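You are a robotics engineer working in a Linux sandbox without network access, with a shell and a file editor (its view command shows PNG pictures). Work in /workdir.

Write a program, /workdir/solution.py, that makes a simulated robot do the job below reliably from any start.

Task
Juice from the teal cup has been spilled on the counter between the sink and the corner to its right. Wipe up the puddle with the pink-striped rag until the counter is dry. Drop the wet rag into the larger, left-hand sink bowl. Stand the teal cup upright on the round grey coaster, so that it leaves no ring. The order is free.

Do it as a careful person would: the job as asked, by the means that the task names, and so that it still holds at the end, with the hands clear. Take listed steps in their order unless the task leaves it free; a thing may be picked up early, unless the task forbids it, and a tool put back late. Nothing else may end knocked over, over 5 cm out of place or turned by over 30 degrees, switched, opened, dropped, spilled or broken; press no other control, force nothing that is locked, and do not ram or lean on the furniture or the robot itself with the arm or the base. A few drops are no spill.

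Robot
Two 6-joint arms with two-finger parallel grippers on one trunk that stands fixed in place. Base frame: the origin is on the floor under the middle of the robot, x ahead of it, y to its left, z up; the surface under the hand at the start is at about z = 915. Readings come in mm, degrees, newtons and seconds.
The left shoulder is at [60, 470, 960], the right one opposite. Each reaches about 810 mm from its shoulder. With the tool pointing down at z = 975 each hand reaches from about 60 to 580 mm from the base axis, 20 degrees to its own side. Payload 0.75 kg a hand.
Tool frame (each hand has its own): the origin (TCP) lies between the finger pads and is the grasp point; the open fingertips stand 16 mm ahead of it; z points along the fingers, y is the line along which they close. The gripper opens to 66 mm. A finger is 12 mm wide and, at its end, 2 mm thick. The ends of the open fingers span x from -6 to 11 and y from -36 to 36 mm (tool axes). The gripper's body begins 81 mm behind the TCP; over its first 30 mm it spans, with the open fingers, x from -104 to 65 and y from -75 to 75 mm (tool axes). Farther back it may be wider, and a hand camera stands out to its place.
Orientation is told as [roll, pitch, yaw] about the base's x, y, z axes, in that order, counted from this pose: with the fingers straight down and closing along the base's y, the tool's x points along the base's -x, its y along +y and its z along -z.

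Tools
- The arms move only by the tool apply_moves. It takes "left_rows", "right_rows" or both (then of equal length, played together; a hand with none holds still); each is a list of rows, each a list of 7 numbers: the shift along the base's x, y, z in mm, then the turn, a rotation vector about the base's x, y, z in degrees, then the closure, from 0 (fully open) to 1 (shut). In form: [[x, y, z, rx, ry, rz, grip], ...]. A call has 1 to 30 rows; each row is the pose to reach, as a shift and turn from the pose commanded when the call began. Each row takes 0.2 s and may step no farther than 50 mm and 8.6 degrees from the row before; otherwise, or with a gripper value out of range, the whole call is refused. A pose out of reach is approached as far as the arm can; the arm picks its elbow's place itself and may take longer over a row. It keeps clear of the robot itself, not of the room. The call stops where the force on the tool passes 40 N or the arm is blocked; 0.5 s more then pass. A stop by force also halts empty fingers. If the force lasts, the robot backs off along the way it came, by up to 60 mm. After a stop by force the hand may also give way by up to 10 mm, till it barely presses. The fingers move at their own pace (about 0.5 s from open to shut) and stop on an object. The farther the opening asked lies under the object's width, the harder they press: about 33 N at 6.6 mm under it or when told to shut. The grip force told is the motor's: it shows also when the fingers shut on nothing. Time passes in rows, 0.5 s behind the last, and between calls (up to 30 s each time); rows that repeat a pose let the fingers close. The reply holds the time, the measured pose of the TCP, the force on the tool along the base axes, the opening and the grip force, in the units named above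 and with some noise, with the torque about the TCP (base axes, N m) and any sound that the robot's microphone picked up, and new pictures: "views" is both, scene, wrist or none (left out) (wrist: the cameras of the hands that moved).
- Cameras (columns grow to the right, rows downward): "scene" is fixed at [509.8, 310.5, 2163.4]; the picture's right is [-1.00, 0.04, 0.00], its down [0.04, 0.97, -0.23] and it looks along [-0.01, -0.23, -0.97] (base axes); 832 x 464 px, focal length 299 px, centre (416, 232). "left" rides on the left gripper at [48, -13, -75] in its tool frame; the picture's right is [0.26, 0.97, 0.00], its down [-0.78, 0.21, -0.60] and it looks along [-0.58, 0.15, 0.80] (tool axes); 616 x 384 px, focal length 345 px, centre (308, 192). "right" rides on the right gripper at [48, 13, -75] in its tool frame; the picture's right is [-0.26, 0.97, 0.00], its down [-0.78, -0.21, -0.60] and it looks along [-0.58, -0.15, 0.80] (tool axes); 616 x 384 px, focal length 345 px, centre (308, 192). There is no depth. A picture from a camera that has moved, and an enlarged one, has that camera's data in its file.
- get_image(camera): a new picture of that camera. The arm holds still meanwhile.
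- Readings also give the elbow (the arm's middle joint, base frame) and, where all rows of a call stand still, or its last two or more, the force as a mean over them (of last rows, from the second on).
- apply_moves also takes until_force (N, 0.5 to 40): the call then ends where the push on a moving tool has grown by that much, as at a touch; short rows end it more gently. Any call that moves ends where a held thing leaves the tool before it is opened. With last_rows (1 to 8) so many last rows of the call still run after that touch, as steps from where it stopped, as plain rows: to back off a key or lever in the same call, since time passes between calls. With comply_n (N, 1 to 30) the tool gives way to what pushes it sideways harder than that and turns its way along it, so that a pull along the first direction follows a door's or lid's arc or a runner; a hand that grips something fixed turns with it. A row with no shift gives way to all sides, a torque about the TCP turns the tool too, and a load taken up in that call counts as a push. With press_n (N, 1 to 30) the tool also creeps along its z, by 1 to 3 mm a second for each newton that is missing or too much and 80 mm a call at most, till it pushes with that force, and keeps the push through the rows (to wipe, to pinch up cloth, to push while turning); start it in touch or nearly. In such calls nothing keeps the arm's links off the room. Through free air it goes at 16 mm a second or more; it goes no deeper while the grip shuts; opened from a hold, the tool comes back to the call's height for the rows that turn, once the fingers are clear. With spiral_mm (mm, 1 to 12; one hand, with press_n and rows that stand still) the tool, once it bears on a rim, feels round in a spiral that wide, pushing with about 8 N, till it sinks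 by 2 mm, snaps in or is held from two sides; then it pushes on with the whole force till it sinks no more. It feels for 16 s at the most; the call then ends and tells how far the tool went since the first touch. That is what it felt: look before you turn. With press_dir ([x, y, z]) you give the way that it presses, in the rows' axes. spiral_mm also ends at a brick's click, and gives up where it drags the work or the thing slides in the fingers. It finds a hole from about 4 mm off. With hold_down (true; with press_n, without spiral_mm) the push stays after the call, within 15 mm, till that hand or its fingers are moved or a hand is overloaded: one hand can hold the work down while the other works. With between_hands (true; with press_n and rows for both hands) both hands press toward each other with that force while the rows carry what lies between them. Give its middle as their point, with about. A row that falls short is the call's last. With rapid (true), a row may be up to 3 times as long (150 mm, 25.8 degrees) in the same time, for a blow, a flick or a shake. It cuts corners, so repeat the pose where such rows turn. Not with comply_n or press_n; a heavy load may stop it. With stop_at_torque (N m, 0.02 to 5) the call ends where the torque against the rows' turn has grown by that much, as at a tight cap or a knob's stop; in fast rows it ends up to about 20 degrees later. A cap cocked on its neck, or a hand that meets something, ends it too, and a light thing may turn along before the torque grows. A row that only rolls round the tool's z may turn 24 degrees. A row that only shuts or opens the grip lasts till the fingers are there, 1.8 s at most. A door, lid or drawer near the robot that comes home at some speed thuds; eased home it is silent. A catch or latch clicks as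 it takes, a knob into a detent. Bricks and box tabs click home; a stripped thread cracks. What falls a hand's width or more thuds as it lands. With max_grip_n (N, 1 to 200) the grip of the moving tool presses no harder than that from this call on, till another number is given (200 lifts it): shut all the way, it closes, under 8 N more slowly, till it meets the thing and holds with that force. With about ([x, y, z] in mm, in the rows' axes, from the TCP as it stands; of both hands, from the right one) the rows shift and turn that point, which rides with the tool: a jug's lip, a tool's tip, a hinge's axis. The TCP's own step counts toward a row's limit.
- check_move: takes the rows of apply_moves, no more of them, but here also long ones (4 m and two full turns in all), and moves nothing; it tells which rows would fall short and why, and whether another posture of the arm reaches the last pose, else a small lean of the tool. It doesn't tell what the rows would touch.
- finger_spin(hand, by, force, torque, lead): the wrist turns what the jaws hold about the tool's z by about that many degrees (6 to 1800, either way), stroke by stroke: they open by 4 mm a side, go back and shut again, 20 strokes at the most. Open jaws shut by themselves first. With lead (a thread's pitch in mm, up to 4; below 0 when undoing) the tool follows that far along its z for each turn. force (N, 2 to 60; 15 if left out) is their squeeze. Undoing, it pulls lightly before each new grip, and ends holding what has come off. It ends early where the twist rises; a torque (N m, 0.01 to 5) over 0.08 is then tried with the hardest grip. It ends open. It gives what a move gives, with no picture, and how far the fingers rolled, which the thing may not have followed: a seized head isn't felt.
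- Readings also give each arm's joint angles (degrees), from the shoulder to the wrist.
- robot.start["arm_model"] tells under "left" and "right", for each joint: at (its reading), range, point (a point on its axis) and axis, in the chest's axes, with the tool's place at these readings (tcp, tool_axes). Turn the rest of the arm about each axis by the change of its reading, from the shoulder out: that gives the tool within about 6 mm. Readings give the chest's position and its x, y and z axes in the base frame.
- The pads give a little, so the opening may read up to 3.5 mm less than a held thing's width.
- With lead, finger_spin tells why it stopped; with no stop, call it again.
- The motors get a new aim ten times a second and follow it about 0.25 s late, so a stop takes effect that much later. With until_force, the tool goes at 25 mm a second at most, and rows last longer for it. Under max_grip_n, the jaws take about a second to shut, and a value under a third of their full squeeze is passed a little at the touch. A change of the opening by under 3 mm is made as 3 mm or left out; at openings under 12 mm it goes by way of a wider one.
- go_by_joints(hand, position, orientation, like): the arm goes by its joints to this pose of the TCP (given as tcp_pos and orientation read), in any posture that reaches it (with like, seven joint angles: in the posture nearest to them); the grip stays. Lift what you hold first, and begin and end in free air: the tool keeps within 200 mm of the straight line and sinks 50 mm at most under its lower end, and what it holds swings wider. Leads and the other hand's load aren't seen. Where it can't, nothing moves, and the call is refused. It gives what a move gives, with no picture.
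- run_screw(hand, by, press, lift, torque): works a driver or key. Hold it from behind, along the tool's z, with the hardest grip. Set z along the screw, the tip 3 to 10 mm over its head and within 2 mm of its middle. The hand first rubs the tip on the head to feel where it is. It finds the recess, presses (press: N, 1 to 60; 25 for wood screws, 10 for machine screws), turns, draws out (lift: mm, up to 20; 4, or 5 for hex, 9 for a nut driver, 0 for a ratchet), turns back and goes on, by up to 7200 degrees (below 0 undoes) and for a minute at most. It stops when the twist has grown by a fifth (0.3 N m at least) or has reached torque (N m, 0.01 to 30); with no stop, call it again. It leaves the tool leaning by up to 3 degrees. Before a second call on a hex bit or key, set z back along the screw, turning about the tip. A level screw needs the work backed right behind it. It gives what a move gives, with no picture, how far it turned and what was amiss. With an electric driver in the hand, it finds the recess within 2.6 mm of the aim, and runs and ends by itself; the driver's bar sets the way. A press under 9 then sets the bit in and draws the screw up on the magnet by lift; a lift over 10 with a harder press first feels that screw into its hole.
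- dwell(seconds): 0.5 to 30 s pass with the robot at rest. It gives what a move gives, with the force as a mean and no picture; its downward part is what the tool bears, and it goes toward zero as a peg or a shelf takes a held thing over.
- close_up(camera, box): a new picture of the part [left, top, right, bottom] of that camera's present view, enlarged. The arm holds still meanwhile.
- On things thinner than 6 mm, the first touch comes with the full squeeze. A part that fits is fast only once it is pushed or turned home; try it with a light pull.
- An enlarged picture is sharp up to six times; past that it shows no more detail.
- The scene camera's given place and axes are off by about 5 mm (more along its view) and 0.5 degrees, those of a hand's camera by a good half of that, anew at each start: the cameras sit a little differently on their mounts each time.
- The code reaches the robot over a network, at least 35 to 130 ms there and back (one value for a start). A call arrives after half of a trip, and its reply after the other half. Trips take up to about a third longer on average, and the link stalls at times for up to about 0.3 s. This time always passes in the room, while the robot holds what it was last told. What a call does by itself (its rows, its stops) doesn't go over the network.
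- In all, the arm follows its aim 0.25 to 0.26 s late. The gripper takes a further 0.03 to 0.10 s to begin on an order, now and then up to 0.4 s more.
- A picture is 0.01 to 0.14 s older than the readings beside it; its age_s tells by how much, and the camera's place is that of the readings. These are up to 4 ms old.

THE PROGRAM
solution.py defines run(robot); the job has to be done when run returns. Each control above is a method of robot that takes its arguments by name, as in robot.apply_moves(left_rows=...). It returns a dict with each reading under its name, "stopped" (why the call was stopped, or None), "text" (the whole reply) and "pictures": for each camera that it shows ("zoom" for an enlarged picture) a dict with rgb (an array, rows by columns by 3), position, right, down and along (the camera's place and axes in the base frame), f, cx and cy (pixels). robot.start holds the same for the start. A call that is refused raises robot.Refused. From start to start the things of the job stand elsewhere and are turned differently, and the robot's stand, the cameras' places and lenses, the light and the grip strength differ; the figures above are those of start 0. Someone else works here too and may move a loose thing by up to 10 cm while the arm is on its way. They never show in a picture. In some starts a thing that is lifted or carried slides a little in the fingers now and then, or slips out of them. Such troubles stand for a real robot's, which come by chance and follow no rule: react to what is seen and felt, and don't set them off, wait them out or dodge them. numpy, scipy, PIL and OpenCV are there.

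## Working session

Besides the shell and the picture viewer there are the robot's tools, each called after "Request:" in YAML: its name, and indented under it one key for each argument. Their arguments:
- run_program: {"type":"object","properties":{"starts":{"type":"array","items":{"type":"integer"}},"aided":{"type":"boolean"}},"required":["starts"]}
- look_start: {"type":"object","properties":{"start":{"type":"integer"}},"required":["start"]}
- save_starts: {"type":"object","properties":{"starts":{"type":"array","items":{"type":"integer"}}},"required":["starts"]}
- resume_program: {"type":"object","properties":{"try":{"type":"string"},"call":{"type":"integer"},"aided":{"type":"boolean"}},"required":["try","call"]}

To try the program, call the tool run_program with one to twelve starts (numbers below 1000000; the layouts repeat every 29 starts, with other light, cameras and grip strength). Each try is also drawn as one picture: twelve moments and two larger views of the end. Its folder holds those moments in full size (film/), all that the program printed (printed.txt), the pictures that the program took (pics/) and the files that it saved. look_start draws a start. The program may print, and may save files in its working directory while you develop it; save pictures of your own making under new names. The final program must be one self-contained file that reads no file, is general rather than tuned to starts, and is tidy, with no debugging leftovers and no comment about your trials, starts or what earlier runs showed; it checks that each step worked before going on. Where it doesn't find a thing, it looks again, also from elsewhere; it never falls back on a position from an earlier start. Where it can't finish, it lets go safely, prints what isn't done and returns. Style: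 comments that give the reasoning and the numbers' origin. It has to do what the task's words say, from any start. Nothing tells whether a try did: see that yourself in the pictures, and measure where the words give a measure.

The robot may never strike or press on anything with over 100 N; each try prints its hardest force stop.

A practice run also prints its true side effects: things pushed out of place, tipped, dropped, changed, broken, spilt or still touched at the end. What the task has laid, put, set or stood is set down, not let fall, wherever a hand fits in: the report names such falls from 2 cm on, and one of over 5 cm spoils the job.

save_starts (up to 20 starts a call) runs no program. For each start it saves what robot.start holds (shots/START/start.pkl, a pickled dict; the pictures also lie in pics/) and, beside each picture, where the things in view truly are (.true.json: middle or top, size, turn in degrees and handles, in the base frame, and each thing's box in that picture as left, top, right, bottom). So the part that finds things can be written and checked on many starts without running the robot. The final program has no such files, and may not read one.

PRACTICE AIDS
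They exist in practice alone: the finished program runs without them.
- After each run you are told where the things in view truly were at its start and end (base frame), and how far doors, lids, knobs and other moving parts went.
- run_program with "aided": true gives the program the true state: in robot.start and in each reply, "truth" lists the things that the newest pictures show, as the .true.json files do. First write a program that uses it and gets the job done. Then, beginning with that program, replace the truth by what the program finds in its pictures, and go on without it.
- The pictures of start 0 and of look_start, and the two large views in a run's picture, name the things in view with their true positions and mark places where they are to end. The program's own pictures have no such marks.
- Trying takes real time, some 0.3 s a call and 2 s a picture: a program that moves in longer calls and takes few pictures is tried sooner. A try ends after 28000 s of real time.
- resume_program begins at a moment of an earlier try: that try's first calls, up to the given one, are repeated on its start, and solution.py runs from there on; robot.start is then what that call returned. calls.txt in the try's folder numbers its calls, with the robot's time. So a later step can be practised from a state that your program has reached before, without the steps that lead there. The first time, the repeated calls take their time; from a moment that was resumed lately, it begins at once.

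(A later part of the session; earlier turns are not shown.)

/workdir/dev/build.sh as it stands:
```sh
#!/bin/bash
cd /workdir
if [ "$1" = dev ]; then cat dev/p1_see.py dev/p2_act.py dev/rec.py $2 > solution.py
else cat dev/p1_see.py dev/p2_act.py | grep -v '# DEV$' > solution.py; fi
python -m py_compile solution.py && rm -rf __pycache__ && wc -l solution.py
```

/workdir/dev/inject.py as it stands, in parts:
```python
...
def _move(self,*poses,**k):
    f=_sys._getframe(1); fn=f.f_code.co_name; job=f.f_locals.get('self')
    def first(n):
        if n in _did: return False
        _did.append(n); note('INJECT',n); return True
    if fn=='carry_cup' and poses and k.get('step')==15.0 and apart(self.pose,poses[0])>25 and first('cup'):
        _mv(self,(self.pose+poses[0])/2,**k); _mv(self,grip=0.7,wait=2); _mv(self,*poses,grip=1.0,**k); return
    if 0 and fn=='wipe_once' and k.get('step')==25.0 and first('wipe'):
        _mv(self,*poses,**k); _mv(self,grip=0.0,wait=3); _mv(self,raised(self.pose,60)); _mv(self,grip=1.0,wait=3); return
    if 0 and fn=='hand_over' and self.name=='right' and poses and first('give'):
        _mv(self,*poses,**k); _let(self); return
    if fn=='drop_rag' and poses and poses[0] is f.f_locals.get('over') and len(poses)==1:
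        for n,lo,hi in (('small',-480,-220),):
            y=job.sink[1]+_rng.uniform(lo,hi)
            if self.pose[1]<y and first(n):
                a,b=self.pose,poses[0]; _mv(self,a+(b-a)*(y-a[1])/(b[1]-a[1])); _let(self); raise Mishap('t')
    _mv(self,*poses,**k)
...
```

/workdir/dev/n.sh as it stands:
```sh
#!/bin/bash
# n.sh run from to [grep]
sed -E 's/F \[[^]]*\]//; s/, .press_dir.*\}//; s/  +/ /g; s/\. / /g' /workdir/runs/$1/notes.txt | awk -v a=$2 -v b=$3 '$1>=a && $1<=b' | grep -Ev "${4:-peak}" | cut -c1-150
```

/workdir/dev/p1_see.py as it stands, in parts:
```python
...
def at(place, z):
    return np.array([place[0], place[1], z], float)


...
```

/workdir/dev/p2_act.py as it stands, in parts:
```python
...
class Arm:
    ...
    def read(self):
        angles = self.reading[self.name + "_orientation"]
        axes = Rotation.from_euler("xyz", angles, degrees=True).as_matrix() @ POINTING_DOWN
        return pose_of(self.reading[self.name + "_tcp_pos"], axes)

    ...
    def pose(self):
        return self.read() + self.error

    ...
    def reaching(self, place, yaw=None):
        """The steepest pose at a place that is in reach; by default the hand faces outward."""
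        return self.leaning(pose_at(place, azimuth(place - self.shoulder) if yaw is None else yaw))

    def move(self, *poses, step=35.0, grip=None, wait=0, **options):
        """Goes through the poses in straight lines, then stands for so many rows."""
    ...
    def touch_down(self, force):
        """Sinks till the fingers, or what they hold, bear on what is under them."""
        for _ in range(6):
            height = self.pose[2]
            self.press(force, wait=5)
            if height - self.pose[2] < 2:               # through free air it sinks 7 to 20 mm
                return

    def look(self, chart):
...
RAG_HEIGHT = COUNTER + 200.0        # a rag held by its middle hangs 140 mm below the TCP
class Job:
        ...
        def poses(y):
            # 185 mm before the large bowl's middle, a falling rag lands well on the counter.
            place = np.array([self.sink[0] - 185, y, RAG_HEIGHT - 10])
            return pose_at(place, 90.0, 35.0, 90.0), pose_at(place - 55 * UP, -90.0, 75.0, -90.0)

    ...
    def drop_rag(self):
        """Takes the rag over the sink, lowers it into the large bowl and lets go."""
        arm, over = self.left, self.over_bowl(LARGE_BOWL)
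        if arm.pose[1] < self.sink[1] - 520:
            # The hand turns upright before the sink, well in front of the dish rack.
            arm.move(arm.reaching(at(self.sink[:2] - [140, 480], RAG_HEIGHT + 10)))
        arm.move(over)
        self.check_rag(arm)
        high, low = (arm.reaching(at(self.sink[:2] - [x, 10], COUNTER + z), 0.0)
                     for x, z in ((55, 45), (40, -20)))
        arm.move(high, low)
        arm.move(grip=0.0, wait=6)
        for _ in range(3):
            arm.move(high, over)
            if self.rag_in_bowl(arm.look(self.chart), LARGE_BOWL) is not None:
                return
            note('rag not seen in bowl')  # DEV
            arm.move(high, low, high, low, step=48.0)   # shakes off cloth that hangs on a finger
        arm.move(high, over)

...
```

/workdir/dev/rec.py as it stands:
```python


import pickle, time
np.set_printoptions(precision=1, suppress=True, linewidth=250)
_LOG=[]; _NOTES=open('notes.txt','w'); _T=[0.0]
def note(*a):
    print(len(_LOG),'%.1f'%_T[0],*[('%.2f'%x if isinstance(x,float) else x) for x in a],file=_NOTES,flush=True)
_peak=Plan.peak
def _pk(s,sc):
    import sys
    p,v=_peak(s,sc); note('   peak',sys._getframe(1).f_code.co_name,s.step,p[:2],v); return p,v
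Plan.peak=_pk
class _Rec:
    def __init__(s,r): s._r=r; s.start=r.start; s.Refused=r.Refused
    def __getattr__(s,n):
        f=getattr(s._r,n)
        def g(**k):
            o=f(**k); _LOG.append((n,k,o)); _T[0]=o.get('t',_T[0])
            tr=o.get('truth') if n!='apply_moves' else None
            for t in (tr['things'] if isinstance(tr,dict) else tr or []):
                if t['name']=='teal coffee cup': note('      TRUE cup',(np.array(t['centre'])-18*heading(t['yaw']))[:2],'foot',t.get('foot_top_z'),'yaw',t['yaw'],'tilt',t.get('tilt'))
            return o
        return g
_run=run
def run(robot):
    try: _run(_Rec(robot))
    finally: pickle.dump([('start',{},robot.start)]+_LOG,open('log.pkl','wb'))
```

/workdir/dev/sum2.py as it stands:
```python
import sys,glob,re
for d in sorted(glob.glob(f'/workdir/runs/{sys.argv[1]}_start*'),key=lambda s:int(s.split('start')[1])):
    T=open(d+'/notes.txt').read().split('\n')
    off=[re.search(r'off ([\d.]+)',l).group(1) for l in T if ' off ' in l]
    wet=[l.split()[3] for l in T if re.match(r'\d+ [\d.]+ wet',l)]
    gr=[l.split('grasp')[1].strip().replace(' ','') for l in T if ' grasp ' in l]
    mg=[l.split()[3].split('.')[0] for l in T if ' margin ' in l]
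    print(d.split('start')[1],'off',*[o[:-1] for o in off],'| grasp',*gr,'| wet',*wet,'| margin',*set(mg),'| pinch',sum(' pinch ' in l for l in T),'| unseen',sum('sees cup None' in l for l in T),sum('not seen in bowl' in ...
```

```bash
cd /workdir && dev/n.sh 014_start127 44 100 'peak' | cut -c1-130 | sed -E 's/right //; s/goal //'
```

```text
44 45.3 look None error [ 3.8 18.3 -8.8 1.6 0.1 1.3]
44 45.3 hand sees cup None
45 46.6 2 [ 403.8 -419 999.8 0.1 0.3 0.1] at [ 399.6 -419.8 987.5 -0.1 2.1 0 ] open 3.80 
46 47.6 2 [ 403.8 -419 999.8 0.1 0.3 0.1] at [ 404.6 -418.5 996 0.2 1.3 0.2] open 3.80 
47 47.6 look 5 error [ 2.2 17.4 -8.8 1.6 0.1 1.3]
47 47.6 hand sees cup None
48 49.7 6 [ 367.2 -324.9 1005.8 0.2 1.3 0.2] at [ 369.9 -326.3 1007.1 -0.3 0.8 0.5] open 3.80 
49 49.7 look 11 error [ 1.8 16.8 -8.8 1.6 0.1 1.3]
50 50.9 1 [ 367.2 -324.9 1007.1 0.2 1.3 0.2] at [ 366.8 -324.6 1007.1 -0.2 1.3 0.1] open 3.80 
51 52.5 5 [ 367 -324.8 1007.1 -0 1.3 0.2] at [ 368.7 -323.5 1007 0 0.7 0 ] open 3.80 {'press_n': 3.0 
52 52.5 look 10 error [ 1.8 16.3 -8.8 1.6 0.1 1.3]
52 52.5 hand sees cup [ 369.5 -374.5 921 ]
53 53.8 2 [ 368.7 -324 1019 0 0.7 0 ] at [ 366.2 -325 1011.2 -0.4 1.6 0 ] open 3.80 
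54 54.6 1 [ 368.7 -324 1019 0 0.7 0 ] at [ 369.4 -322.9 1017.8 -0 1 0 ] open 3.80 
55 54.6 look 15 error [ 1.6 16.7 -8.8 1.6 0.1 1.3]
56 56.0 2 [ 365.7 -308 1017.8 0 0.7 0 ] at [ 364.8 -308.9 1020.3 0.2 0.6 0.1] open 3.80 
57 57.6 5 [ 365.3 -308.4 1019 0.1 0.7 0.1] at [ 367 -306.5 1019.9 0.7 -0.3 -0 ] open 3.80 {'press_n': 3.0 
58 57.6 look 15 error [ 0.9 16.4 -8.8 1.6 0.1 1.3]
58 57.6 hand sees cup [ 370 -367.5 921 ]
59 58.9 2 [ 366.3 -306.8 1031.9 0.7 -0.3 -0 ] at [ 364.7 -307.7 1025 0.3 0.4 0 ] open 3.80 
60 59.7 1 [ 366.3 -306.8 1031.9 0.7 -0.3 -0 ] at [ 366.4 -306.6 1029.6 0.5 -0.2 -0 ] open 3.80 
61 59.7 look 16 error [ 1.3 16.3 -8.8 1.6 0.1 1.3]
62 60.8 1 [ 362.8 -297.8 1029.6 0.7 -0.3 -0 ] at [ 363.2 -298.4 1030.4 0.5 -0.3 0 ] open 3.80 
63 62.4 5 [ 363 -298.1 1030 0.6 -0.3 0 ] at [ 365.3 -296.9 1030.3 0.9 -0.9 -0 ] open 3.80 {'press_n': 3.0 
64 62.4 look 20 error [ 1.3 16.5 -8.8 1.6 0.1 1.3]
64 62.4 hand sees cup [ 371 -365 921.]
65 63.7 2 [ 365.3 -296.7 1042.3 0.9 -0.9 0 ] at [ 363.6 -297.2 1035.7 0.6 -0.4 0 ] open 3.80 
66 64.5 1 [ 365.3 -296.7 1042.3 0.9 -0.9 0 ] at [ 365.3 -296.3 1042.5 0.8 -0.8 -0.1] open 3.80 
67 66.1 5 [ 365.3 -296.5 1042.4 0.9 -0.9 -0 ] at [ 367.1 -295.4 1041.8 1.1 -1.2 -0.1] open 3.80 {'press_n': 3.0 
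68 67.5 3 [ 367.1 -295.4 1041.8 1.1 -1.2 -0.1] at [ 367.6 -295.2 1043.3 1.4 -1.8 -0.1] open 32.70 
69 68.4 1 [ 367.6 -295.2 1057 1.4 -1.8 -0.1] at [ 365.4 -296.3 1051.9 1.2 -1.5 -0.1] open 32.70 
70 71.2 11 [ 60 -229.9 1150 0 0 60 ] at [ 59.5 -232.4 1160.2 1.8 -0.3 59.8] open 65.70 
72 71.2 found upcup [ 411.5 -323.5 915 ] 1
73 71.2 found coaster [ 366 -358.5 921 ] 1
73 71.2 cup [ 411.5 -323 915 ] coaster [ 366 -358.5 921 ] off 57.71 handle -40.00
74 74.9 10 [ 361.5 -323 1090 0 0 -0 ] at [ 357.8 -322.7 1092.8 0.5 -0.1 0.7] open 65.70 
75 74.9 look 94 error [ 1.1 14.3 -9.2 1.9 -0 2.1]
75 74.9 hand sees cup [ 410.5 -325 915 ]
76 76.5 3 [ 413 -289.8 1052 0 0 0 ] at [ 410.6 -292.6 1052.9 0.1 0.1 -0.1] open 46.60 
77 76.5 look 32 error [ 2.6 16.9 -9.3 1.5 0.2 1.6]
77 76.5 hand sees cup [ 410 -322.5 915 ]
78 78.1 3 [ 412.5 -287.2 1031 0 0 0 ] at [ 416 -285.1 1035.9 0.1 -0.9 -0.3] open 46.60 
79 78.1 look 27 error [ 2.7 16.3 -9.4 1.5 0.2 1.7]
79 78.1 hand sees cup [ 410 -323 915.]
79 78.1 grasp (0, 0)
80 79.8 4 [ 412.5 -287.8 982 0 0 0 ] at [ 414.5 -286.6 985.2 0.1 -0.7 0.1] open 46.60 
81 79.8 look 67 error [ 3.1 16.2 -9.4 1.5 0.2 1.7]
81 79.8 hand sees cup [ 412 -323.5 915 ]
82 81.9 4 [ 413.9 -287.3 983.6 0.1 -0.3 0 ] at [ 415 -286.9 984.1 0 -0.5 0.1] open 6.30 
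83 81.9 look None error [ 3.1 16.2 -9.4 1.5 0.2 1.7]
83 81.9 hand sees cup None
84 83.2 2 [ 415 -286.9 1004.1 0 -0.5 0.1] at [ 413.2 -287.3 994.4 -0.2 0.6 0.1] open 5.40 
85 84.0 1 [ 415 -286.9 1004.1 0 -0.5 0.1] at [ 415.5 -286.6 1000.7 -0.4 0.1 0.1] open 5.40 
86 84.0 look None error [ 3.1 16.2 -9.4 1.5 0.2 1.7]
86 84.0 hand sees cup None
87 85.5 3 [ 369 -321.9 1010.1 -0.4 0.1 0.1] at [ 372 -317.2 1010.9 -0.4 0.2 -0 ] open 5.40 
88 85.5 look 7 error [ 3.1 17.1 -9.4 1.5 0.2 1.7]
89 86.6 1 [ 369 -321.9 1010.9 -0.4 0.1 0.1] at [ 368.4 -322.2 1010.6 -0.4 0.3 0.1] open 5.40 
90 88.2 5 [ 368.7 -322 1010.8 -0.4 0.2 0.1] at [ 367.6 -322.8 1005.8 -0.3 0.2 0.1] open 5.40 {'press_n': 3.0 
91 89.8 5 [ 367.6 -322.8 1005.8 -0.3 0.2 0.1] at [ 367.3 -322.8 1000.3 -0.2 -0.1 0.1] open 5.40 {'press_n': 3.0 
92 91.5 5 [ 367.3 -322.8 1000.3 -0.2 -0.1 0.1] at [ 367.5 -322.7 995.9 -0.1 -0.4 0.2] open 5.00 {'press_n': 3.0 
93 93.1 5 [ 367.5 -322.7 995.9 -0.1 -0.4 0.2] at [ 367.6 -322.6 993.3 0.1 -0.7 0.2] open 5.00 {'press_n': 3.0 
94 94.7 5 [ 367.6 -322.6 993.3 0.1 -0.7 0.2] at [ 367.7 -322.6 993.3 0.1 -0.7 0.2] open 5.00 {'press_n': 3.0 
95 94.7 look None error [ 3.1 17.1 -9.4 1.5 0.2 1.7]
95 94.7 hand sees cup None
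96 97.2 3 [ 367.7 -322.6 993.3 0.1 -0.7 0.2] at [ 367.6 -322.6 993.3 0.1 -0.7 0.1] open 32.90 
97 98.7 4 [ 367.6 -322.6 1057 0.1 -0.7 0.1] at [ 367.5 -323.3 1047.2 -0.7 0.4 -0 ] open 32.90 
98 101.5 11 [ 60 -229.9 1150 0 0 60 ] at [ 63.2 -232.8 1156.3 1 -0.5 59.8] open 65.80 
100 101.5 found upcup [ 348 -362.5 915 ] 1
```

```bash
cd /workdir; sed -n 48,56p runs/014_start127/calls.txt | cut -c1-100; cat > solution.py <<'EOF'
import numpy as np
def run(robot):
    def show(t,r): print(t,round(r['t'],1),np.round(r['right_tcp_pos'],1),np.round(r['right_force'],1),r['stopped'])
    def press(n,f=3.0): show(f'press{n} {f}',robot.apply_moves(right_rows=[[0,0,0,0,0,0,1.0]]*n,press_n=f,press_dir=[0,0,-1.0]))
    def up(mm): show(f'up{mm}',robot.apply_moves(right_rows=[[0,0,mm*k/3,0,0,0,1.0] for k in (1,2,3)]))
    show('s',robot.start)
    press(15); press(15); press(15)
    up(25); up(8); press(25); press(25)
    up(25); up(8); press(10,5.0); press(10,5.0); press(10,5.0)
    up(25); up(8); up(-10); press(5); press(5); press(15)
EOF
```

```text
48 49.7 s apply_moves
49 49.9 s get_image
50 50.9 s apply_moves
51 52.5 s apply_moves
52 52.6 s get_image
53 53.8 s apply_moves
54 54.6 s apply_moves
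55 54.7 s get_image
56 56.0 s apply_moves
```

Request:
resume_program:
  try: "014_start127"
  call: 50

```text
start 127: the program ran to its end; ended at 96 s after 18 calls; force stops 0; side effects: cup teal is still touched; picture: runs/015_start127/film.png
truly, at the start (base frame, mm): pink rag middle [389.0, -41.0, 922.0], its own corners [[426.0, 74.0, 920.0], [513.0, -20.0, 918.0], [391.0, -176.0, 919.0], [257.0, -31.0, 919.0]], 86% lying open; sink middle [543.0, 634.0, 775.0], turned -90.0 degrees; teal coffee cup middle [434.0, -513.0, 958.0], turned -30.0 degrees; slate coaster middle [365.0, -374.0, 918.0], turned 70.0 degrees; dessert spoon middle [598.0, 66.0, 1008.0], turned 92.0 degrees; dessert spoon middle [613.0, 66.0, 1008.0], turned 93.0 degrees; dessert spoon middle [627.0, 66.0, 1008.0], turned 93.0 degrees; dessert spoon middle [641.0, 66.0, 1008.0], turned 94.0 degrees; red beaker middle [636.0, -51.0, 968.0], turned -92.0 degrees; long red box lid middle [660.0, -184.0, 1005.0], turned -90.0 degrees; frosted food box middle [660.0, -228.0, 1005.0], turned -90.0 degrees; red box lid middle [655.0, -160.0, 991.0], turned -90.0 degrees; small steel bowl middle [672.0, -58.0, 1039.0], turned -67.0 degrees
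truly, at the end (base frame, mm): pink rag middle [389.0, -41.0, 922.0], its own corners [[426.0, 74.0, 920.0], [513.0, -20.0, 918.0], [391.0, -176.0, 919.0], [257.0, -31.0, 919.0]], 86% lying open; sink middle [543.0, 634.0, 775.0], turned -90.0 degrees; teal coffee cup middle [378.0, -384.0, 964.0], turned -38.0 degrees; slate coaster middle [365.0, -374.0, 918.0], turned 71.0 degrees; frosted food box middle [660.0, -228.0, 1005.0], turned -90.0 degrees; long red box lid middle [660.0, -184.0, 1005.0], turned -90.0 degrees; red box lid middle [655.0, -160.0, 991.0], turned -90.0 degrees; tea towel middle [210.0, -254.0, 667.0], its own corners [[197.0, -66.0, 495.0], [203.0, -423.0, 489.0], [227.0, -439.0, 543.0], [223.0, -81.0, 536.0]], 6% lying open; red beaker middle [636.0, -51.0, 968.0], turned -92.0 degrees; white dish rack middle [700.0, -100.0, 978.0], turned -90.0 degrees; small steel bowl middle [672.0, -58.0, 1039.0], turned -67.0 degrees
truly, parts that move: blender beater turns from 0 (shut) to 360 (open) degrees: 0 at the start, 0 to 0 on the way, 0 at the end
s 50.9 [ 364.9 -341.1 1007.2] [ -0.1  -1.3 -10.5] None
press15 3.0 54.5 [ 365.8 -340.4  995.6] [8.3 3.2 3.7] None
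press15 3.0 58.1 [ 366.5 -339.9  985.7] [ 4.8  1.3 11.3] None
press15 3.0 61.7 [ 366.4 -340.   985.7] [4.4 0.9 7.5] None
up25 62.9 [ 363.5 -341.2  999. ] [ -4.1  -2.6 -10.5] None
up8 64.1 [ 364.2 -340.7 1006.4] [ -3.5  -2.8 -11.5] None
press25 3.0 69.8 [ 365.8 -339.6  986.8] [3.6 1.  5. ] None
press25 3.0 75.4 [ 366.  -339.7  985.5] [ 5.5  2.4 12.7] None
up25 76.6 [ 363.5 -340.7  997.8] [ -4.5  -4.1 -10.9] None
up8 77.8 [ 363.7 -340.4 1004.4] [ -3.9  -1.1 -12.3] None
press10 5.0 80.5 [ 365.5 -339.7  992.7] [7.2 3.4 3.5] None
press10 5.0 83.1 [ 365.5 -339.8  985.7] [ 0.1 -0.2  3.9] None
press10 5.0 85.7 [ 365.6 -339.7  985.6] [ 7.2  3.1 17.5] None
up25 87.0 [ 363.3 -340.8  997.2] [ -7.1  -3.7 -10.9] None
up8 88.2 [ 363.4 -340.4 1003.7] [ -6.3  -2.1 -11.8] None
up-10 89.4 [ 366.  -339.5 1001.5] [8.1 3.3 3. ] None
press5 3.0 91.0 [ 365.9 -339.6  996.5] [6.8 2.2 3.7] None
press5 3.0 92.7 [ 365.1 -339.7  991.1] [4.9 1.6 5.1] None
press15 3.0 96.3 [ 365.5 -339.6  985.7] [ 3.5  1.  11.6] None
```

```bash
cd /workdir && python - <<'EOF'
p='dev/p2_act.py'; s=open(p).read()
def rep(a,b):
    global s
    assert s.count(a)==1,(s.count(a),a)
    s=s.replace(a,b)
rep('''        for _ in range(6):
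            height = self.pose[2]
            self.press(force, wait=5)
            if height - self.pose[2] < 2:               # through free air it sinks 7 to 20 mm
                return
''','''        # The command creeps down by 17 mm or more a call. The joints' friction may swallow all of
        # the first call's, so only a later call that gets no lower tells of a touch.
        for call in range(8):
            height = self.pose[2]
            self.press(force, wait=15)
            if call > 0 and height - self.pose[2] < 3:
                return
''')
rep('''            arm.move(arm.reaching(at(self.sink[:2] - [140, 480], RAG_HEIGHT + 10)))
        arm.move(over)
''','''            arm.move(arm.reaching(at(self.sink[:2] - [140, 480], RAG_HEIGHT + 10)))
        if arm.pose[1] < self.sink[1] - 220:
            # A rag that hangs long has to pass over and before the sponge between the bowls.
            arm.move(arm.reaching(at(self.sink[:2] - [150, 250], RAG_HEIGHT + 60)))
        arm.move(over)
''')
open(p,'w').write(s)
EOF
python - <<'EOF'
p='/workdir/dev/inject.py'; s=open(p).read()
s=s.replace("if fn=='drop_rag' and poses and poses[0] is f.f_locals.get('over') and len(poses)==1:","if fn=='drop_rag' and len(poses)==1 and poses[0][2]>RAG_HEIGHT+50:").replace("(('small',-480,-220),)","(('small',-470,-260),)")
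open(p,'w').write(s)
EOF
dev/build.sh dev
```

```text
1200 solution.py
```

Request:
run_program:
  starts: [145,147,149,156,163,168,169,151,153,158,160,165]

```text
start 145: the program ran to its end; ended at 128 s after 80 calls; force stops 0; side effects: none; picture: runs/016_start145/film.png
truly, at the start (base frame, mm): pink rag middle [489.0, -141.0, 922.0], its own corners [[526.0, -26.0, 920.0], [613.0, -119.0, 918.0], [492.0, -276.0, 919.0], [357.0, -130.0, 919.0]], 86% lying open; sink middle [643.0, 534.0, 775.0], turned -90.0 degrees; teal coffee cup middle [592.0, -565.0, 958.0], turned 179.0 degrees; slate coaster middle [384.0, -520.0, 918.0], turned -56.0 degrees; blue sponge middle [600.0, 313.0, 889.0]
truly, at the end (base frame, mm): pink rag middle [577.0, 509.0, 694.0], its own corners [[498.0, 523.0, 683.0], [499.0, 460.0, 682.0], [555.0, 557.0, 682.0], [571.0, 518.0, 681.0]], 34% lying open; sink middle [643.0, 534.0, 775.0], turned -90.0 degrees; teal coffee cup middle [364.0, -522.0, 964.0], turned 175.0 degrees; slate coaster middle [384.0, -520.0, 918.0], turned -56.0 degrees
truly, parts that move: blender beater turns from 0 (shut) to 360 (open) degrees: 0 at the start, 0 to 0 on the way, 0 at the end; swivel spout turns from -49 (shut) to 21 (open) degrees: 0 at the start, 0 to 0 on the way, 0 at the end

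start 147: the program ran to its end; ended at 386 s after 308 calls; force stops 0; side effects: none; picture: runs/016_start147/film.png
truly, at the start (base frame, mm): pink rag middle [389.0, -41.0, 922.0], its own corners [[426.0, 74.0, 920.0], [513.0, -20.0, 918.0], [391.0, -176.0, 919.0], [257.0, -31.0, 919.0]], 86% lying open; sink middle [543.0, 634.0, 775.0], turned -90.0 degrees; teal coffee cup middle [522.0, -573.0, 958.0], turned 0.0 degrees; slate coaster middle [461.0, -388.0, 918.0], turned 57.0 degrees; dessert spoon middle [598.0, 66.0, 1008.0], turned 92.0 degrees; frosted food box middle [660.0, -228.0, 1005.0], turned -90.0 degrees; dessert spoon middle [613.0, 66.0, 1008.0], turned 93.0 degrees; long red box lid middle [660.0, -184.0, 1005.0], turned -90.0 degrees; dessert spoon middle [627.0, 66.0, 1008.0], turned 93.0 degrees; red box lid middle [655.0, -160.0, 991.0], turned -90.0 degrees; dessert spoon middle [641.0, 66.0, 1008.0], turned 94.0 degrees; blender jug middle [706.0, -432.0, 1030.0], turned -98.0 degrees; red beaker middle [636.0, -51.0, 968.0], turned -92.0 degrees; blender beater middle [710.0, -405.0, 951.0], turned to 0.0 degrees (shut 0.0, open 360.0); small steel bowl middle [672.0, -58.0, 1039.0], turned -67.0 degrees; white dish rack middle [700.0, -100.0, 978.0], turned -90.0 degrees
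truly, at the end (base frame, mm): pink rag middle [501.0, 620.0, 698.0], its own corners [[415.0, 648.0, 685.0], [437.0, 610.0, 682.0], [481.0, 607.0, 685.0], [462.0, 602.0, 682.0]], 31% lying open; sink middle [543.0, 634.0, 775.0], turned -90.0 degrees; teal coffee cup middle [480.0, -393.0, 964.0], turned -5.0 degrees; slate coaster middle [462.0, -390.0, 918.0], turned 57.0 degrees; dishwasher power button middle [252.0, -380.0, 853.0], slid to -0.0 (shut 0.0, open 3.0)
truly, parts that move: blender beater turns from 0 (shut) to 360 (open) degrees: 0 at the start, 0 to 0 on the way, 0 at the end; swivel spout turns from -49 (shut) to 21 (open) degrees: 0 at the start, 0 to 0 on the way, 0 at the end; dishwasher power button slides from 0 (shut) to 3 (open) mm: -0 at the start, -0 to -0 on the way, -0 at the end

start 149: the program ran to its end; ended at 235 s after 138 calls; force stops 0; side effects: none; picture: runs/016_start149/film.png
truly, at the start (base frame, mm): pink rag middle [439.0, -91.0, 922.0], its own corners [[476.0, 24.0, 920.0], [563.0, -70.0, 918.0], [441.0, -226.0, 919.0], [307.0, -81.0, 919.0]], 86% lying open; sink middle [593.0, 584.0, 775.0], turned -90.0 degrees; teal coffee cup middle [546.0, -557.0, 958.0], turned -59.0 degrees; slate coaster middle [374.0, -352.0, 918.0], turned 113.0 degrees; blue sponge middle [550.0, 363.0, 889.0]; frosted food box middle [710.0, -278.0, 1005.0], turned -90.0 degrees; long red box lid middle [710.0, -234.0, 1005.0], turned -90.0 degrees; red box lid middle [705.0, -210.0, 991.0], turned -90.0 degrees
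truly, at the end (base frame, mm): pink rag middle [583.0, 547.0, 694.0], its own corners [[516.0, 510.0, 682.0], [557.0, 487.0, 687.0], [517.0, 589.0, 686.0], [506.0, 582.0, 682.0]], 36% lying open; sink middle [593.0, 584.0, 775.0], turned -90.0 degrees; teal coffee cup middle [384.0, -360.0, 964.0], turned -63.0 degrees; slate coaster middle [374.0, -352.0, 918.0], turned 113.0 degrees; dishwasher power button middle [302.0, -430.0, 853.0], slid to -0.0 (shut 0.0, open 3.0)
truly, parts that move: blender beater turns from 0 (shut) to 360 (open) degrees: 0 at the start, 0 to 0 on the way, 0 at the end; swivel spout turns from -49 (shut) to 21 (open) degrees: 0 at the start, 0 to 0 on the way, 0 at the end; dishwasher power button slides from 0 (shut) to 3 (open) mm: -0 at the start, -0 to -0 on the way, -0 at the end
Not done: the counter is not wiped dry.

start 156: the program ran to its end; ended at 134 s after 85 calls; force stops 0; side effects: none; picture: runs/016_start156/film.png
truly, at the start (base frame, mm): pink rag middle [389.0, -41.0, 922.0], its own corners [[426.0, 74.0, 920.0], [513.0, -19.0, 918.0], [392.0, -176.0, 919.0], [257.0, -30.0, 919.0]], 86% lying open; sink middle [543.0, 634.0, 775.0], turned -90.0 degrees; teal coffee cup middle [434.0, -513.0, 958.0], turned -30.0 degrees; slate coaster middle [365.0, -374.0, 918.0], turned 70.0 degrees; dessert spoon middle [598.0, 66.0, 1008.0], turned 92.0 degrees; frosted food box middle [660.0, -228.0, 1005.0], turned -90.0 degrees; long red box lid middle [660.0, -184.0, 1005.0], turned -90.0 degrees; dessert spoon middle [612.0, 66.0, 1008.0], turned 93.0 degrees; red box lid middle [655.0, -160.0, 991.0], turned -90.0 degrees; dessert spoon middle [627.0, 66.0, 1008.0], turned 93.0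 degrees; dessert spoon middle [641.0, 66.0, 1008.0], turned 94.0 degrees; red beaker middle [636.0, -51.0, 968.0], turned -92.0 degrees; small steel bowl middle [672.0, -58.0, 1039.0], turned -67.0 degrees; white dish rack middle [700.0, -100.0, 978.0], turned -90.0 degrees; blender jug middle [706.0, -432.0, 1030.0], turned -98.0 degrees; blender beater middle [710.0, -405.0, 951.0], turned to 0.0 degrees (shut 0.0, open 360.0)
truly, at the end (base frame, mm): pink rag middle [520.0, 651.0, 696.0], its own corners [[446.0, 701.0, 692.0], [464.0, 624.0, 684.0], [484.0, 600.0, 682.0], [472.0, 591.0, 686.0]], 33% lying open; sink middle [543.0, 634.0, 775.0], turned -90.0 degrees; teal coffee cup middle [379.0, -383.0, 964.0], turned -31.0 degrees; slate coaster middle [365.0, -374.0, 918.0], turned 70.0 degrees
truly, parts that move: blender beater turns from 0 (shut) to 360 (open) degrees: 0 at the start, 0 to 0 on the way, 0 at the end; swivel spout turns from -49 (shut) to 21 (open) degrees: 0 at the start, 0 to 0 on the way, 0 at the end

start 163: the program ran to its end; ended at 130 s after 81 calls; force stops 0; side effects: none; picture: runs/016_start163/film.png
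truly, at the start (base frame, mm): pink rag middle [439.0, -41.0, 922.0], its own corners [[476.0, 74.0, 920.0], [563.0, -19.0, 918.0], [442.0, -176.0, 919.0], [307.0, -30.0, 919.0]], 86% lying open; sink middle [593.0, 634.0, 775.0], turned -90.0 degrees; teal coffee cup middle [477.0, -513.0, 958.0], turned -37.0 degrees; slate coaster middle [423.0, -388.0, 918.0], turned -96.0 degrees; dessert spoon middle [648.0, 66.0, 1008.0], turned 92.0 degrees; clean sign magnet middle [303.0, -55.0, 725.0], turned -90.0 degrees; dessert spoon middle [662.0, 66.0, 1008.0], turned 93.0 degrees; frosted food box middle [710.0, -228.0, 1005.0], turned -90.0 degrees; long red box lid middle [710.0, -184.0, 1005.0], turned -90.0 degrees; dessert spoon middle [677.0, 66.0, 1008.0], turned 93.0 degrees; red box lid middle [705.0, -160.0, 991.0], turned -90.0 degrees; dessert spoon middle [691.0, 66.0, 1008.0], turned 94.0 degrees; red beaker middle [686.0, -51.0, 968.0], turned -92.0 degrees; tea towel middle [260.0, -254.0, 667.0], its own corners [[247.0, -66.0, 495.0], [253.0, -423.0, 489.0], [277.0, -439.0, 543.0], [273.0, -81.0, 536.0]], 6% lying open; small steel bowl middle [722.0, -58.0, 1039.0], turned -67.0 degrees
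truly, at the end (base frame, mm): pink rag middle [543.0, 619.0, 694.0], its own corners [[464.0, 685.0, 686.0], [494.0, 658.0, 681.0], [549.0, 611.0, 682.0], [477.0, 572.0, 682.0]], 43% lying open; sink middle [593.0, 634.0, 775.0], turned -90.0 degrees; teal coffee cup middle [438.0, -401.0, 964.0], turned -44.0 degrees; slate coaster middle [423.0, -388.0, 918.0], turned -96.0 degrees; dishwasher power button middle [303.0, -380.0, 853.0], slid to -0.0 (shut 0.0, open 3.0); dishwasher start button middle [303.0, -420.0, 853.0], slid to -0.0 (shut 0.0, open 3.0)
truly, parts that move: blender beater turns from 0 (shut) to 360 (open) degrees: 0 at the start, 0 to 0 on the way, 0 at the end; swivel spout turns from -49 (shut) to 21 (open) degrees: 0 at the start, 0 to 0 on the way, 0 at the end; dishwasher power button slides from 0 (shut) to 3 (open) mm: -0 at the start, -0 to -0 on the way, -0 at the end; dishwasher start button slides from 0 (shut) to 3 (open) mm: -0 at the start, -0 to -0 on the way, -0 at the end

start 168: the program ran to its end; ended at 187 s after 127 calls; force stops 0; side effects: none; picture: runs/016_start168/film.png
truly, at the start (base frame, mm): pink rag middle [389.0, -41.0, 922.0], its own corners [[426.0, 74.0, 920.0], [513.0, -20.0, 918.0], [391.0, -176.0, 919.0], [257.0, -31.0, 919.0]], 86% lying open; sink middle [543.0, 634.0, 775.0], turned -90.0 degrees; teal coffee cup middle [473.0, -373.0, 958.0], turned 173.0 degrees; slate coaster middle [345.0, -570.0, 918.0], turned -36.0 degrees; dessert spoon middle [598.0, 66.0, 1008.0], turned 92.0 degrees; frosted food box middle [660.0, -228.0, 1005.0], turned -90.0 degrees; long red box lid middle [660.0, -184.0, 1005.0], turned -90.0 degrees; dessert spoon middle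 [613.0, 66.0, 1008.0], turned 93.0 degrees; red box lid middle [655.0, -160.0, 991.0], turned -90.0 degrees; dessert spoon middle [627.0, 66.0, 1008.0], turned 93.0 degrees; dessert spoon middle [641.0, 66.0, 1008.0], turned 94.0 degrees; red beaker middle [636.0, -51.0, 968.0], turned -92.0 degrees; blender lid middle [710.0, -405.0, 1159.0], turned -98.0 degrees; small steel bowl middle [672.0, -58.0, 1039.0], turned -67.0 degrees; blender jug middle [706.0, -432.0, 1030.0], turned -98.0 degrees; blender beater middle [710.0, -405.0, 951.0], turned to 0.0 degrees (shut 0.0, open 360.0)
truly, at the end (base frame, mm): pink rag middle [500.0, 634.0, 697.0], its own corners [[418.0, 664.0, 682.0], [450.0, 642.0, 682.0], [459.0, 616.0, 682.0], [449.0, 597.0, 683.0]], 29% lying open; sink middle [543.0, 634.0, 775.0], turned -90.0 degrees; teal coffee cup middle [330.0, -568.0, 964.0], turned 179.0 degrees; slate coaster middle [345.0, -571.0, 918.0], turned -36.0 degrees; dishwasher power button middle [252.0, -380.0, 853.0], slid to -0.0 (shut 0.0, open 3.0)
truly, parts that move: blender beater turns from 0 (shut) to 360 (open) degrees: 0 at the start, 0 to 0 on the way, 0 at the end; swivel spout turns from -49 (shut) to 21 (open) degrees: 0 at the start, 0 to 0 on the way, 0 at the end; dishwasher power button slides from 0 (shut) to 3 (open) mm: -0 at the start, -0 to -0 on the way, -0 at the end
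Once more: the cup has slipped in the fingers.
Once more: the cup has slipped in the fingers.

start 169: the program ran to its end; ended at 166 s after 116 calls; force stops 0; side effects: none; picture: runs/016_start169/film.png
truly, at the start (base frame, mm): pink rag middle [389.0, -41.0, 922.0], its own corners [[426.0, 74.0, 920.0], [513.0, -19.0, 918.0], [392.0, -176.0, 919.0], [257.0, -30.0, 919.0]], 86% lying open; sink middle [543.0, 634.0, 775.0], turned -90.0 degrees; teal coffee cup middle [519.0, -385.0, 958.0], turned -82.0 degrees; slate coaster middle [394.0, -383.0, 918.0], turned -18.0 degrees; dessert spoon middle [598.0, 66.0, 1008.0], turned 92.0 degrees; dessert spoon middle [612.0, 66.0, 1008.0], turned 93.0 degrees; dessert spoon middle [627.0, 66.0, 1008.0], turned 93.0 degrees; frosted food box middle [660.0, -228.0, 1005.0], turned -90.0 degrees; long red box lid middle [660.0, -184.0, 1005.0], turned -90.0 degrees; dessert spoon middle [641.0, 66.0, 1008.0], turned 94.0 degrees; red box lid middle [655.0, -160.0, 991.0], turned -90.0 degrees; red beaker middle [636.0, -51.0, 968.0], turned -92.0 degrees; small steel bowl middle [672.0, -58.0, 1039.0], turned -67.0 degrees; white dish rack middle [700.0, -100.0, 978.0], turned -90.0 degrees; blender jug middle [706.0, -432.0, 1030.0], turned -98.0 degrees; blender beater middle [710.0, -405.0, 951.0], turned to 0.0 degrees (shut 0.0, open 360.0)
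truly, at the end (base frame, mm): pink rag middle [514.0, 582.0, 694.0], its own corners [[435.0, 596.0, 693.0], [477.0, 518.0, 701.0], [498.0, 657.0, 682.0], [442.0, 613.0, 684.0]], 34% lying open; sink middle [543.0, 634.0, 775.0], turned -90.0 degrees; teal coffee cup middle [400.0, -401.0, 964.0], turned -81.0 degrees; slate coaster middle [395.0, -386.0, 918.0], turned -17.0 degrees; dishwasher power button middle [253.0, -380.0, 853.0], slid to -0.0 (shut 0.0, open 3.0); dishwasher start button middle [253.0, -420.0, 853.0], slid to -0.0 (shut 0.0, open 3.0)
truly, parts that move: blender beater turns from 0 (shut) to 360 (open) degrees: 0 at the start, 0 to 0 on the way, 0 at the end; swivel spout turns from -49 (shut) to 21 (open) degrees: 0 at the start, 0 to 0 on the way, 0 at the end; dishwasher power button slides from 0 (shut) to 3 (open) mm: -0 at the start, -0 to -0 on the way, -0 at the end; dishwasher start button slides from 0 (shut) to 3 (open) mm: -0 at the start, -0 to -0 on the way, -0 at the end

start 151: the program ran to its end; ended at 135 s after 84 calls; force stops 0; side effects: none; picture: runs/016_start151/film.png
truly, at the start (base frame, mm): pink rag middle [439.0, -41.0, 922.0], its own corners [[476.0, 74.0, 920.0], [563.0, -19.0, 918.0], [442.0, -176.0, 919.0], [307.0, -30.0, 919.0]], 86% lying open; sink middle [593.0, 634.0, 775.0], turned -90.0 degrees; teal coffee cup middle [547.0, -515.0, 958.0], turned -3.0 degrees; slate coaster middle [410.0, -401.0, 918.0], turned -32.0 degrees; dessert spoon middle [648.0, 66.0, 1008.0], turned 92.0 degrees; dessert spoon middle [662.0, 66.0, 1008.0], turned 93.0 degrees; dessert spoon middle [677.0, 66.0, 1008.0], turned 93.0 degrees; red beaker middle [686.0, -51.0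, 968.0], turned -92.0 degrees; long red box lid middle [710.0, -184.0, 1005.0], turned -90.0 degrees; red box lid middle [705.0, -160.0, 991.0], turned -90.0 degrees; frosted food box middle [710.0, -228.0, 1005.0], turned -90.0 degrees
truly, at the end (base frame, mm): pink rag middle [565.0, 589.0, 694.0], its own corners [[489.0, 601.0, 696.0], [548.0, 500.0, 682.0], [515.0, 645.0, 682.0], [501.0, 628.0, 685.0]], 35% lying open; sink middle [593.0, 634.0, 775.0], turned -90.0 degrees; teal coffee cup middle [426.0, -399.0, 964.0], turned -6.0 degrees; slate coaster middle [410.0, -401.0, 918.0], turned -33.0 degrees; dishwasher power button middle [303.0, -380.0, 853.0], slid to -0.0 (shut 0.0, open 3.0); dishwasher start button middle [303.0, -420.0, 853.0], slid to -0.0 (shut 0.0, open 3.0)
truly, parts that move: blender beater turns from 0 (shut) to 360 (open) degrees: 0 at the start, 0 to 0 on the way, 0 at the end; swivel spout turns from -49 (shut) to 21 (open) degrees: 0 at the start, 0 to 0 on the way, 0 at the end; dishwasher power button slides from 0 (shut) to 3 (open) mm: -0 at the start, -0 to -0 on the way, -0 at the end; dishwasher start button slides from 0 (shut) to 3 (open) mm: -0 at the start, -0 to -0 on the way, -0 at the end

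start 153: the program ran to its end; ended at 179 s after 125 calls; force stops 0; side effects: none; picture: runs/016_start153/film.png
truly, at the start (base frame, mm): pink rag middle [439.0, -41.0, 922.0], its own corners [[476.0, 74.0, 920.0], [563.0, -20.0, 918.0], [441.0, -176.0, 919.0], [307.0, -31.0, 919.0]], 86% lying open; sink middle [593.0, 634.0, 775.0], turned -90.0 degrees; teal coffee cup middle [529.0, -548.0, 958.0], turned -111.0 degrees; slate coaster middle [388.0, -390.0, 918.0], turned 69.0 degrees; dessert spoon middle [648.0, 66.0, 1008.0], turned 92.0 degrees; dessert spoon middle [663.0, 66.0, 1008.0], turned 93.0 degrees; dessert spoon middle [677.0, 66.0, 1008.0], turned 93.0 degrees; frosted food box middle [710.0, -228.0, 1005.0], turned -90.0 degrees; dessert spoon middle [691.0, 66.0, 1008.0], turned 94.0 degrees; long red box lid middle [710.0, -184.0, 1005.0], turned -90.0 degrees; red box lid middle [705.0, -160.0, 991.0], turned -90.0 degrees; red beaker middle [686.0, -51.0, 968.0], turned -92.0 degrees
truly, at the end (base frame, mm): pink rag middle [527.0, 625.0, 696.0], its own corners [[538.0, 526.0, 682.0], [425.0, 684.0, 683.0], [504.0, 603.0, 681.0], [536.0, 569.0, 682.0]], 39% lying open; sink middle [593.0, 634.0, 775.0], turned -90.0 degrees; teal coffee cup middle [384.0, -405.0, 964.0], turned -107.0 degrees; slate coaster middle [388.0, -390.0, 918.0], turned 70.0 degrees; dishwasher power button middle [302.0, -380.0, 853.0], slid to -0.0 (shut 0.0, open 3.0)
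truly, parts that move: blender beater turns from 0 (shut) to 360 (open) degrees: 0 at the start, 0 to 0 on the way, 0 at the end; swivel spout turns from -49 (shut) to 21 (open) degrees: 0 at the start, 0 to 0 on the way, 0 at the end; dishwasher power button slides from 0 (shut) to 3 (open) mm: -0 at the start, -0 to -0 on the way, -0 at the end

start 158: the program ran to its end; ended at 128 s after 83 calls; force stops 0; side effects: none; picture: runs/016_start158/film.png
truly, at the start (base frame, mm): pink rag middle [389.0, -41.0, 922.0], its own corners [[426.0, 74.0, 920.0], [513.0, -19.0, 918.0], [392.0, -176.0, 919.0], [257.0, -30.0, 919.0]], 86% lying open; sink middle [543.0, 634.0, 775.0], turned -90.0 degrees; teal coffee cup middle [503.0, -601.0, 958.0], turned -103.0 degrees; slate coaster middle [357.0, -396.0, 918.0], turned -123.0 degrees; blue sponge middle [500.0, 413.0, 889.0]; swivel spout middle [746.0, 512.0, 1137.0], turned to 0.0 degrees (shut -49.0, open 21.0); frosted food box middle [660.0, -228.0, 1005.0], turned -90.0 degrees; long red box lid middle [660.0, -184.0, 1005.0], turned -90.0 degrees; red box lid middle [655.0, -160.0, 991.0], turned -90.0 degrees; red beaker middle [636.0, -51.0, 968.0], turned -92.0 degrees; note card middle [796.0, 436.0, 1066.0], turned -82.0 degrees; small steel bowl middle [672.0, -58.0, 1039.0], turned -67.0 degrees; tap lever middle [815.0, 429.0, 1005.0], turned to 0.0 degrees (shut 0.0, open 48.0); blender jug middle [706.0, -432.0, 1030.0], turned -98.0 degrees; white dish rack middle [700.0, -100.0, 978.0], turned -90.0 degrees; blender beater middle [710.0, -405.0, 951.0], turned to 0.0 degrees (shut 0.0, open 360.0)
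truly, at the end (base frame, mm): pink rag middle [523.0, 566.0, 693.0], its own corners [[452.0, 586.0, 689.0], [491.0, 489.0, 689.0], [474.0, 627.0, 682.0], [457.0, 596.0, 683.0]], 33% lying open; sink middle [543.0, 634.0, 775.0], turned -90.0 degrees; teal coffee cup middle [356.0, -409.0, 964.0], turned -106.0 degrees; slate coaster middle [357.0, -396.0, 918.0], turned -123.0 degrees; dishwasher power button middle [253.0, -380.0, 853.0], slid to -0.0 (shut 0.0, open 3.0); dishwasher start button middle [253.0, -420.0, 853.0], slid to -0.0 (shut 0.0, open 3.0)
truly, parts that move: swivel spout turns from -49 (shut) to 21 (open) degrees: 0 at the start, 0 to 0 on the way, 0 at the end; tap lever turns from 0 (shut) to 48 (open) degrees: 0 at the start, 0 to 0 on the way, 0 at the end; blender beater turns from 0 (shut) to 360 (open) degrees: 0 at the start, 0 to 0 on the way, 0 at the end; dishwasher power button slides from 0 (shut) to 3 (open) mm: -0 at the start, -0 to -0 on the way, -0 at the end; dishwasher start button slides from 0 (shut) to 3 (open) mm: -0 at the start, -0 to -0 on the way, -0 at the end

start 160: the program ran to its end; ended at 184 s after 127 calls; force stops 0; side effects: none; picture: runs/016_start160/film.png
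truly, at the start (base frame, mm): pink rag middle [389.0, -41.0, 922.0], its own corners [[426.0, 74.0, 920.0], [513.0, -20.0, 918.0], [391.0, -176.0, 919.0], [257.0, -31.0, 919.0]], 86% lying open; sink middle [543.0, 634.0, 775.0], turned -90.0 degrees; teal coffee cup middle [495.0, -538.0, 958.0], turned 173.0 degrees; slate coaster middle [366.0, -539.0, 918.0], turned 6.0 degrees; blue sponge middle [500.0, 413.0, 889.0]; frosted food box middle [660.0, -228.0, 1005.0], turned -90.0 degrees; long red box lid middle [660.0, -184.0, 1005.0], turned -90.0 degrees; red box lid middle [655.0, -160.0, 991.0], turned -90.0 degrees; swivel spout middle [746.0, 512.0, 1137.0], turned to 0.0 degrees (shut -49.0, open 21.0)
truly, at the end (base frame, mm): pink rag middle [509.0, 601.0, 694.0], its own corners [[452.0, 606.0, 682.0], [461.0, 555.0, 695.0], [442.0, 639.0, 684.0], [434.0, 622.0, 682.0]], 31% lying open; sink middle [543.0, 634.0, 775.0], turned -90.0 degrees; teal coffee cup middle [355.0, -539.0, 964.0], turned 180.0 degrees; slate coaster middle [366.0, -539.0, 918.0], turned 6.0 degrees; dishwasher power button middle [252.0, -380.0, 853.0], slid to -0.0 (shut 0.0, open 3.0); dishwasher start button middle [252.0, -420.0, 853.0], slid to -0.0 (shut 0.0, open 3.0)
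truly, parts that move: swivel spout turns from -49 (shut) to 21 (open) degrees: 0 at the start, 0 to 0 on the way, 0 at the end; blender beater turns from 0 (shut) to 360 (open) degrees: 0 at the start, 0 to 0 on the way, 0 at the end; dishwasher power button slides from 0 (shut) to 3 (open) mm: -0 at the start, -0 to -0 on the way, -0 at the end; dishwasher start button slides from 0 (shut) to 3 (open) mm: -0 at the start, -0 to -0 on the way, -0 at the end

start 165: the program ran to its end; ended at 166 s after 114 calls; force stops 0; side effects: none; picture: runs/016_start165/film.png
truly, at the start (base frame, mm): pink rag middle [389.0, -41.0, 922.0], its own corners [[426.0, 74.0, 920.0], [513.0, -19.0, 918.0], [392.0, -176.0, 919.0], [257.0, -30.0, 919.0]], 86% lying open; sink middle [543.0, 634.0, 775.0], turned -90.0 degrees; teal coffee cup middle [509.0, -482.0, 958.0], turned -92.0 degrees; slate coaster middle [343.0, -395.0, 918.0], turned 100.0 degrees; dessert spoon middle [598.0, 66.0, 1008.0], turned 92.0 degrees; frosted food box middle [660.0, -228.0, 1005.0], turned -90.0 degrees; dessert spoon middle [612.0, 66.0, 1008.0], turned 93.0 degrees; long red box lid middle [660.0, -184.0, 1005.0], turned -90.0 degrees; red box lid middle [655.0, -160.0, 991.0], turned -90.0 degrees; dessert spoon middle [627.0, 66.0, 1008.0], turned 93.0 degrees; dessert spoon middle [641.0, 66.0, 1008.0], turned 94.0 degrees; red beaker middle [636.0, -51.0, 968.0], turned -92.0 degrees; small steel bowl middle [672.0, -58.0, 1039.0], turned -67.0 degrees; blender lid middle [710.0, -405.0, 1159.0], turned -98.0 degrees; white dish rack middle [700.0, -100.0, 978.0], turned -90.0 degrees; blender jug middle [706.0, -432.0, 1030.0], turned -98.0 degrees
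truly, at the end (base frame, mm): pink rag middle [470.0, 608.0, 698.0], its own corners [[375.0, 614.0, 683.0], [408.0, 644.0, 682.0], [466.0, 625.0, 681.0], [436.0, 600.0, 681.0]], 30% lying open; sink middle [543.0, 634.0, 775.0], turned -90.0 degrees; teal coffee cup middle [343.0, -413.0, 964.0], turned -94.0 degrees; slate coaster middle [343.0, -395.0, 918.0], turned 100.0 degrees; dishwasher power button middle [253.0, -380.0, 853.0], slid to -0.0 (shut 0.0, open 3.0)
truly, parts that move: blender beater turns from 0 (shut) to 360 (open) degrees: 0 at the start, 0 to 0 on the way, 0 at the end; swivel spout turns from -49 (shut) to 21 (open) degrees: 0 at the start, 0 to 0 on the way, 0 at the end; dishwasher power button slides from 0 (shut) to 3 (open) mm: -0 at the start, -0 to -0 on the way, -0 at the end
```

```bash
cd /workdir; python dev/sum2.py 016; dev/n.sh 016_start149 0 500 'peak|goal|look' | grep -E 'wet|puddle|margin'; cat dev/wetpic.py; python dev/wetpic.py 016_start149
```

```text
145 off 229.9 5.7 4.2 | grasp (30,6) | wet 0 | margin 99 | pinch 1 | unseen 3 0 | stops []
147 off 190.3 13.6 9.6 6.1 12.0 6.0 6.1 7.9 3.6 | grasp (0,0) (30,0) (30,0) (20,0) (10,0) (20,0) (20,0) (30,0) | wet 0 | margin 80 | pinch 1 | unseen 3 0 | stops []
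149 off 251.4 4.6 5.0 | grasp (-10,0) | wet 10 5 14 16 11 | margin 15 17 14 13 | pinch 1 | unseen 0 0 | stops []
151 off 168.3 2.5 2.5 | grasp (0,0) | wet 0 | margin 82 | pinch 1 | unseen 0 0 | stops []
153 off 205.0 7.3 3.6 2.9 | grasp (0,0) (0,0) | wet 0 | margin 73 | pinch 1 | unseen 0 0 | stops []
156 off 141.6 2.5 1.5 | grasp (40,0) | wet 0 | margin 88 | pinch 1 | unseen 0 0 | stops []
158 off 242.4 5.4 5.3 | grasp (40,0) | wet 0 | margin 81 | pinch 1 | unseen 0 0 | stops []
160 off 145.5 6.6 5.8 5.8 | grasp (0,9) (0,0) | wet 0 | margin 93 | pinch 1 | unseen 0 0 | stops []
163 off 123.3 4.9 4.9 | grasp (0,0) | wet 0 | margin 109 | pinch 1 | unseen 0 0 | stops []
165 off 180.1 6.5 4.7 4.2 | grasp (60,0) (0,0) | wet 0 | margin 112 | pinch 1 | unseen 0 0 | stops []
168 off 241.7 113.3 11.6 2.9 3.3 | grasp (0,27) (0,0) (0,0) | wet 0 | margin 98 | pinch 1 | unseen 3 0 | stops []
169 off 122.2 9.0 2.6 2.6 | grasp (90,0) (0,0) | wet 0 | margin 104 | pinch 1 | unseen 0 0 | stops []
5 4.9 found puddle [ 510.1 -300.9 915 ] 1694
78 113.1 margin 17.96
79 113.1 wet 10 [ 476.6 -237.6 915 ]
87 134.6 margin 13.12
88 134.6 wet 5 [ 473.7 -238.5 915 ]
96 156.2 margin 14.43
97 156.2 wet 14 [ 472.6 -240.7 915 ]
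105 177.6 margin 15.01
106 177.6 wet 16 [ 474.7 -238.9 915 ]
114 199.0 margin 13.11
115 199.0 wet 11 [ 472.4 -240.6 915 ]
# wetpic.py run: plan views of the puddle's site: first survey, then each check
import sys,re; sys.path.insert(0,'/workdir/dev')
from t_see import *
from mont import *
ims=[]
for run in sys.argv[1:]:
    d='/workdir/runs/'+run; L=pickle.load(open(d+'/log.pkl','rb')); T=open(d+'/notes.txt').read()
    m=re.search(r'found puddle \[\s*([-\d.]+)\s+([-\d.]+)',T); P=np.array([float(m.group(1)),float(m.group(2))])
    first=[i for i in range(len(L)) if L[i][0]=='close_up'][:2]
    for idx in [first]+[[int(i)] for i in re.findall(r'(?m)^(\d+) [\d.]+ wet',T)]:
        V=[View(L[i][2]['pictures']['zoom'],(0,0)) for i in idx]; p=Plan(V,around(P,95),915,0.6)
        l,r,y=p.light,p.red,p.yellow; g=l-(r-y)/3; rgb=np.clip(np.exp(np.dstack([g+r,g,g-y]))-6,0,255)*p.seen[...,None]
        ims.append(lab(np.ascontiguousarray(rgb[::-1,::-1].astype(np.uint8)),f'{run[9:]}:{idx[-1]}'))
Image.fromarray(grid(ims,6)).save('/workdir/dev/a.png')
```

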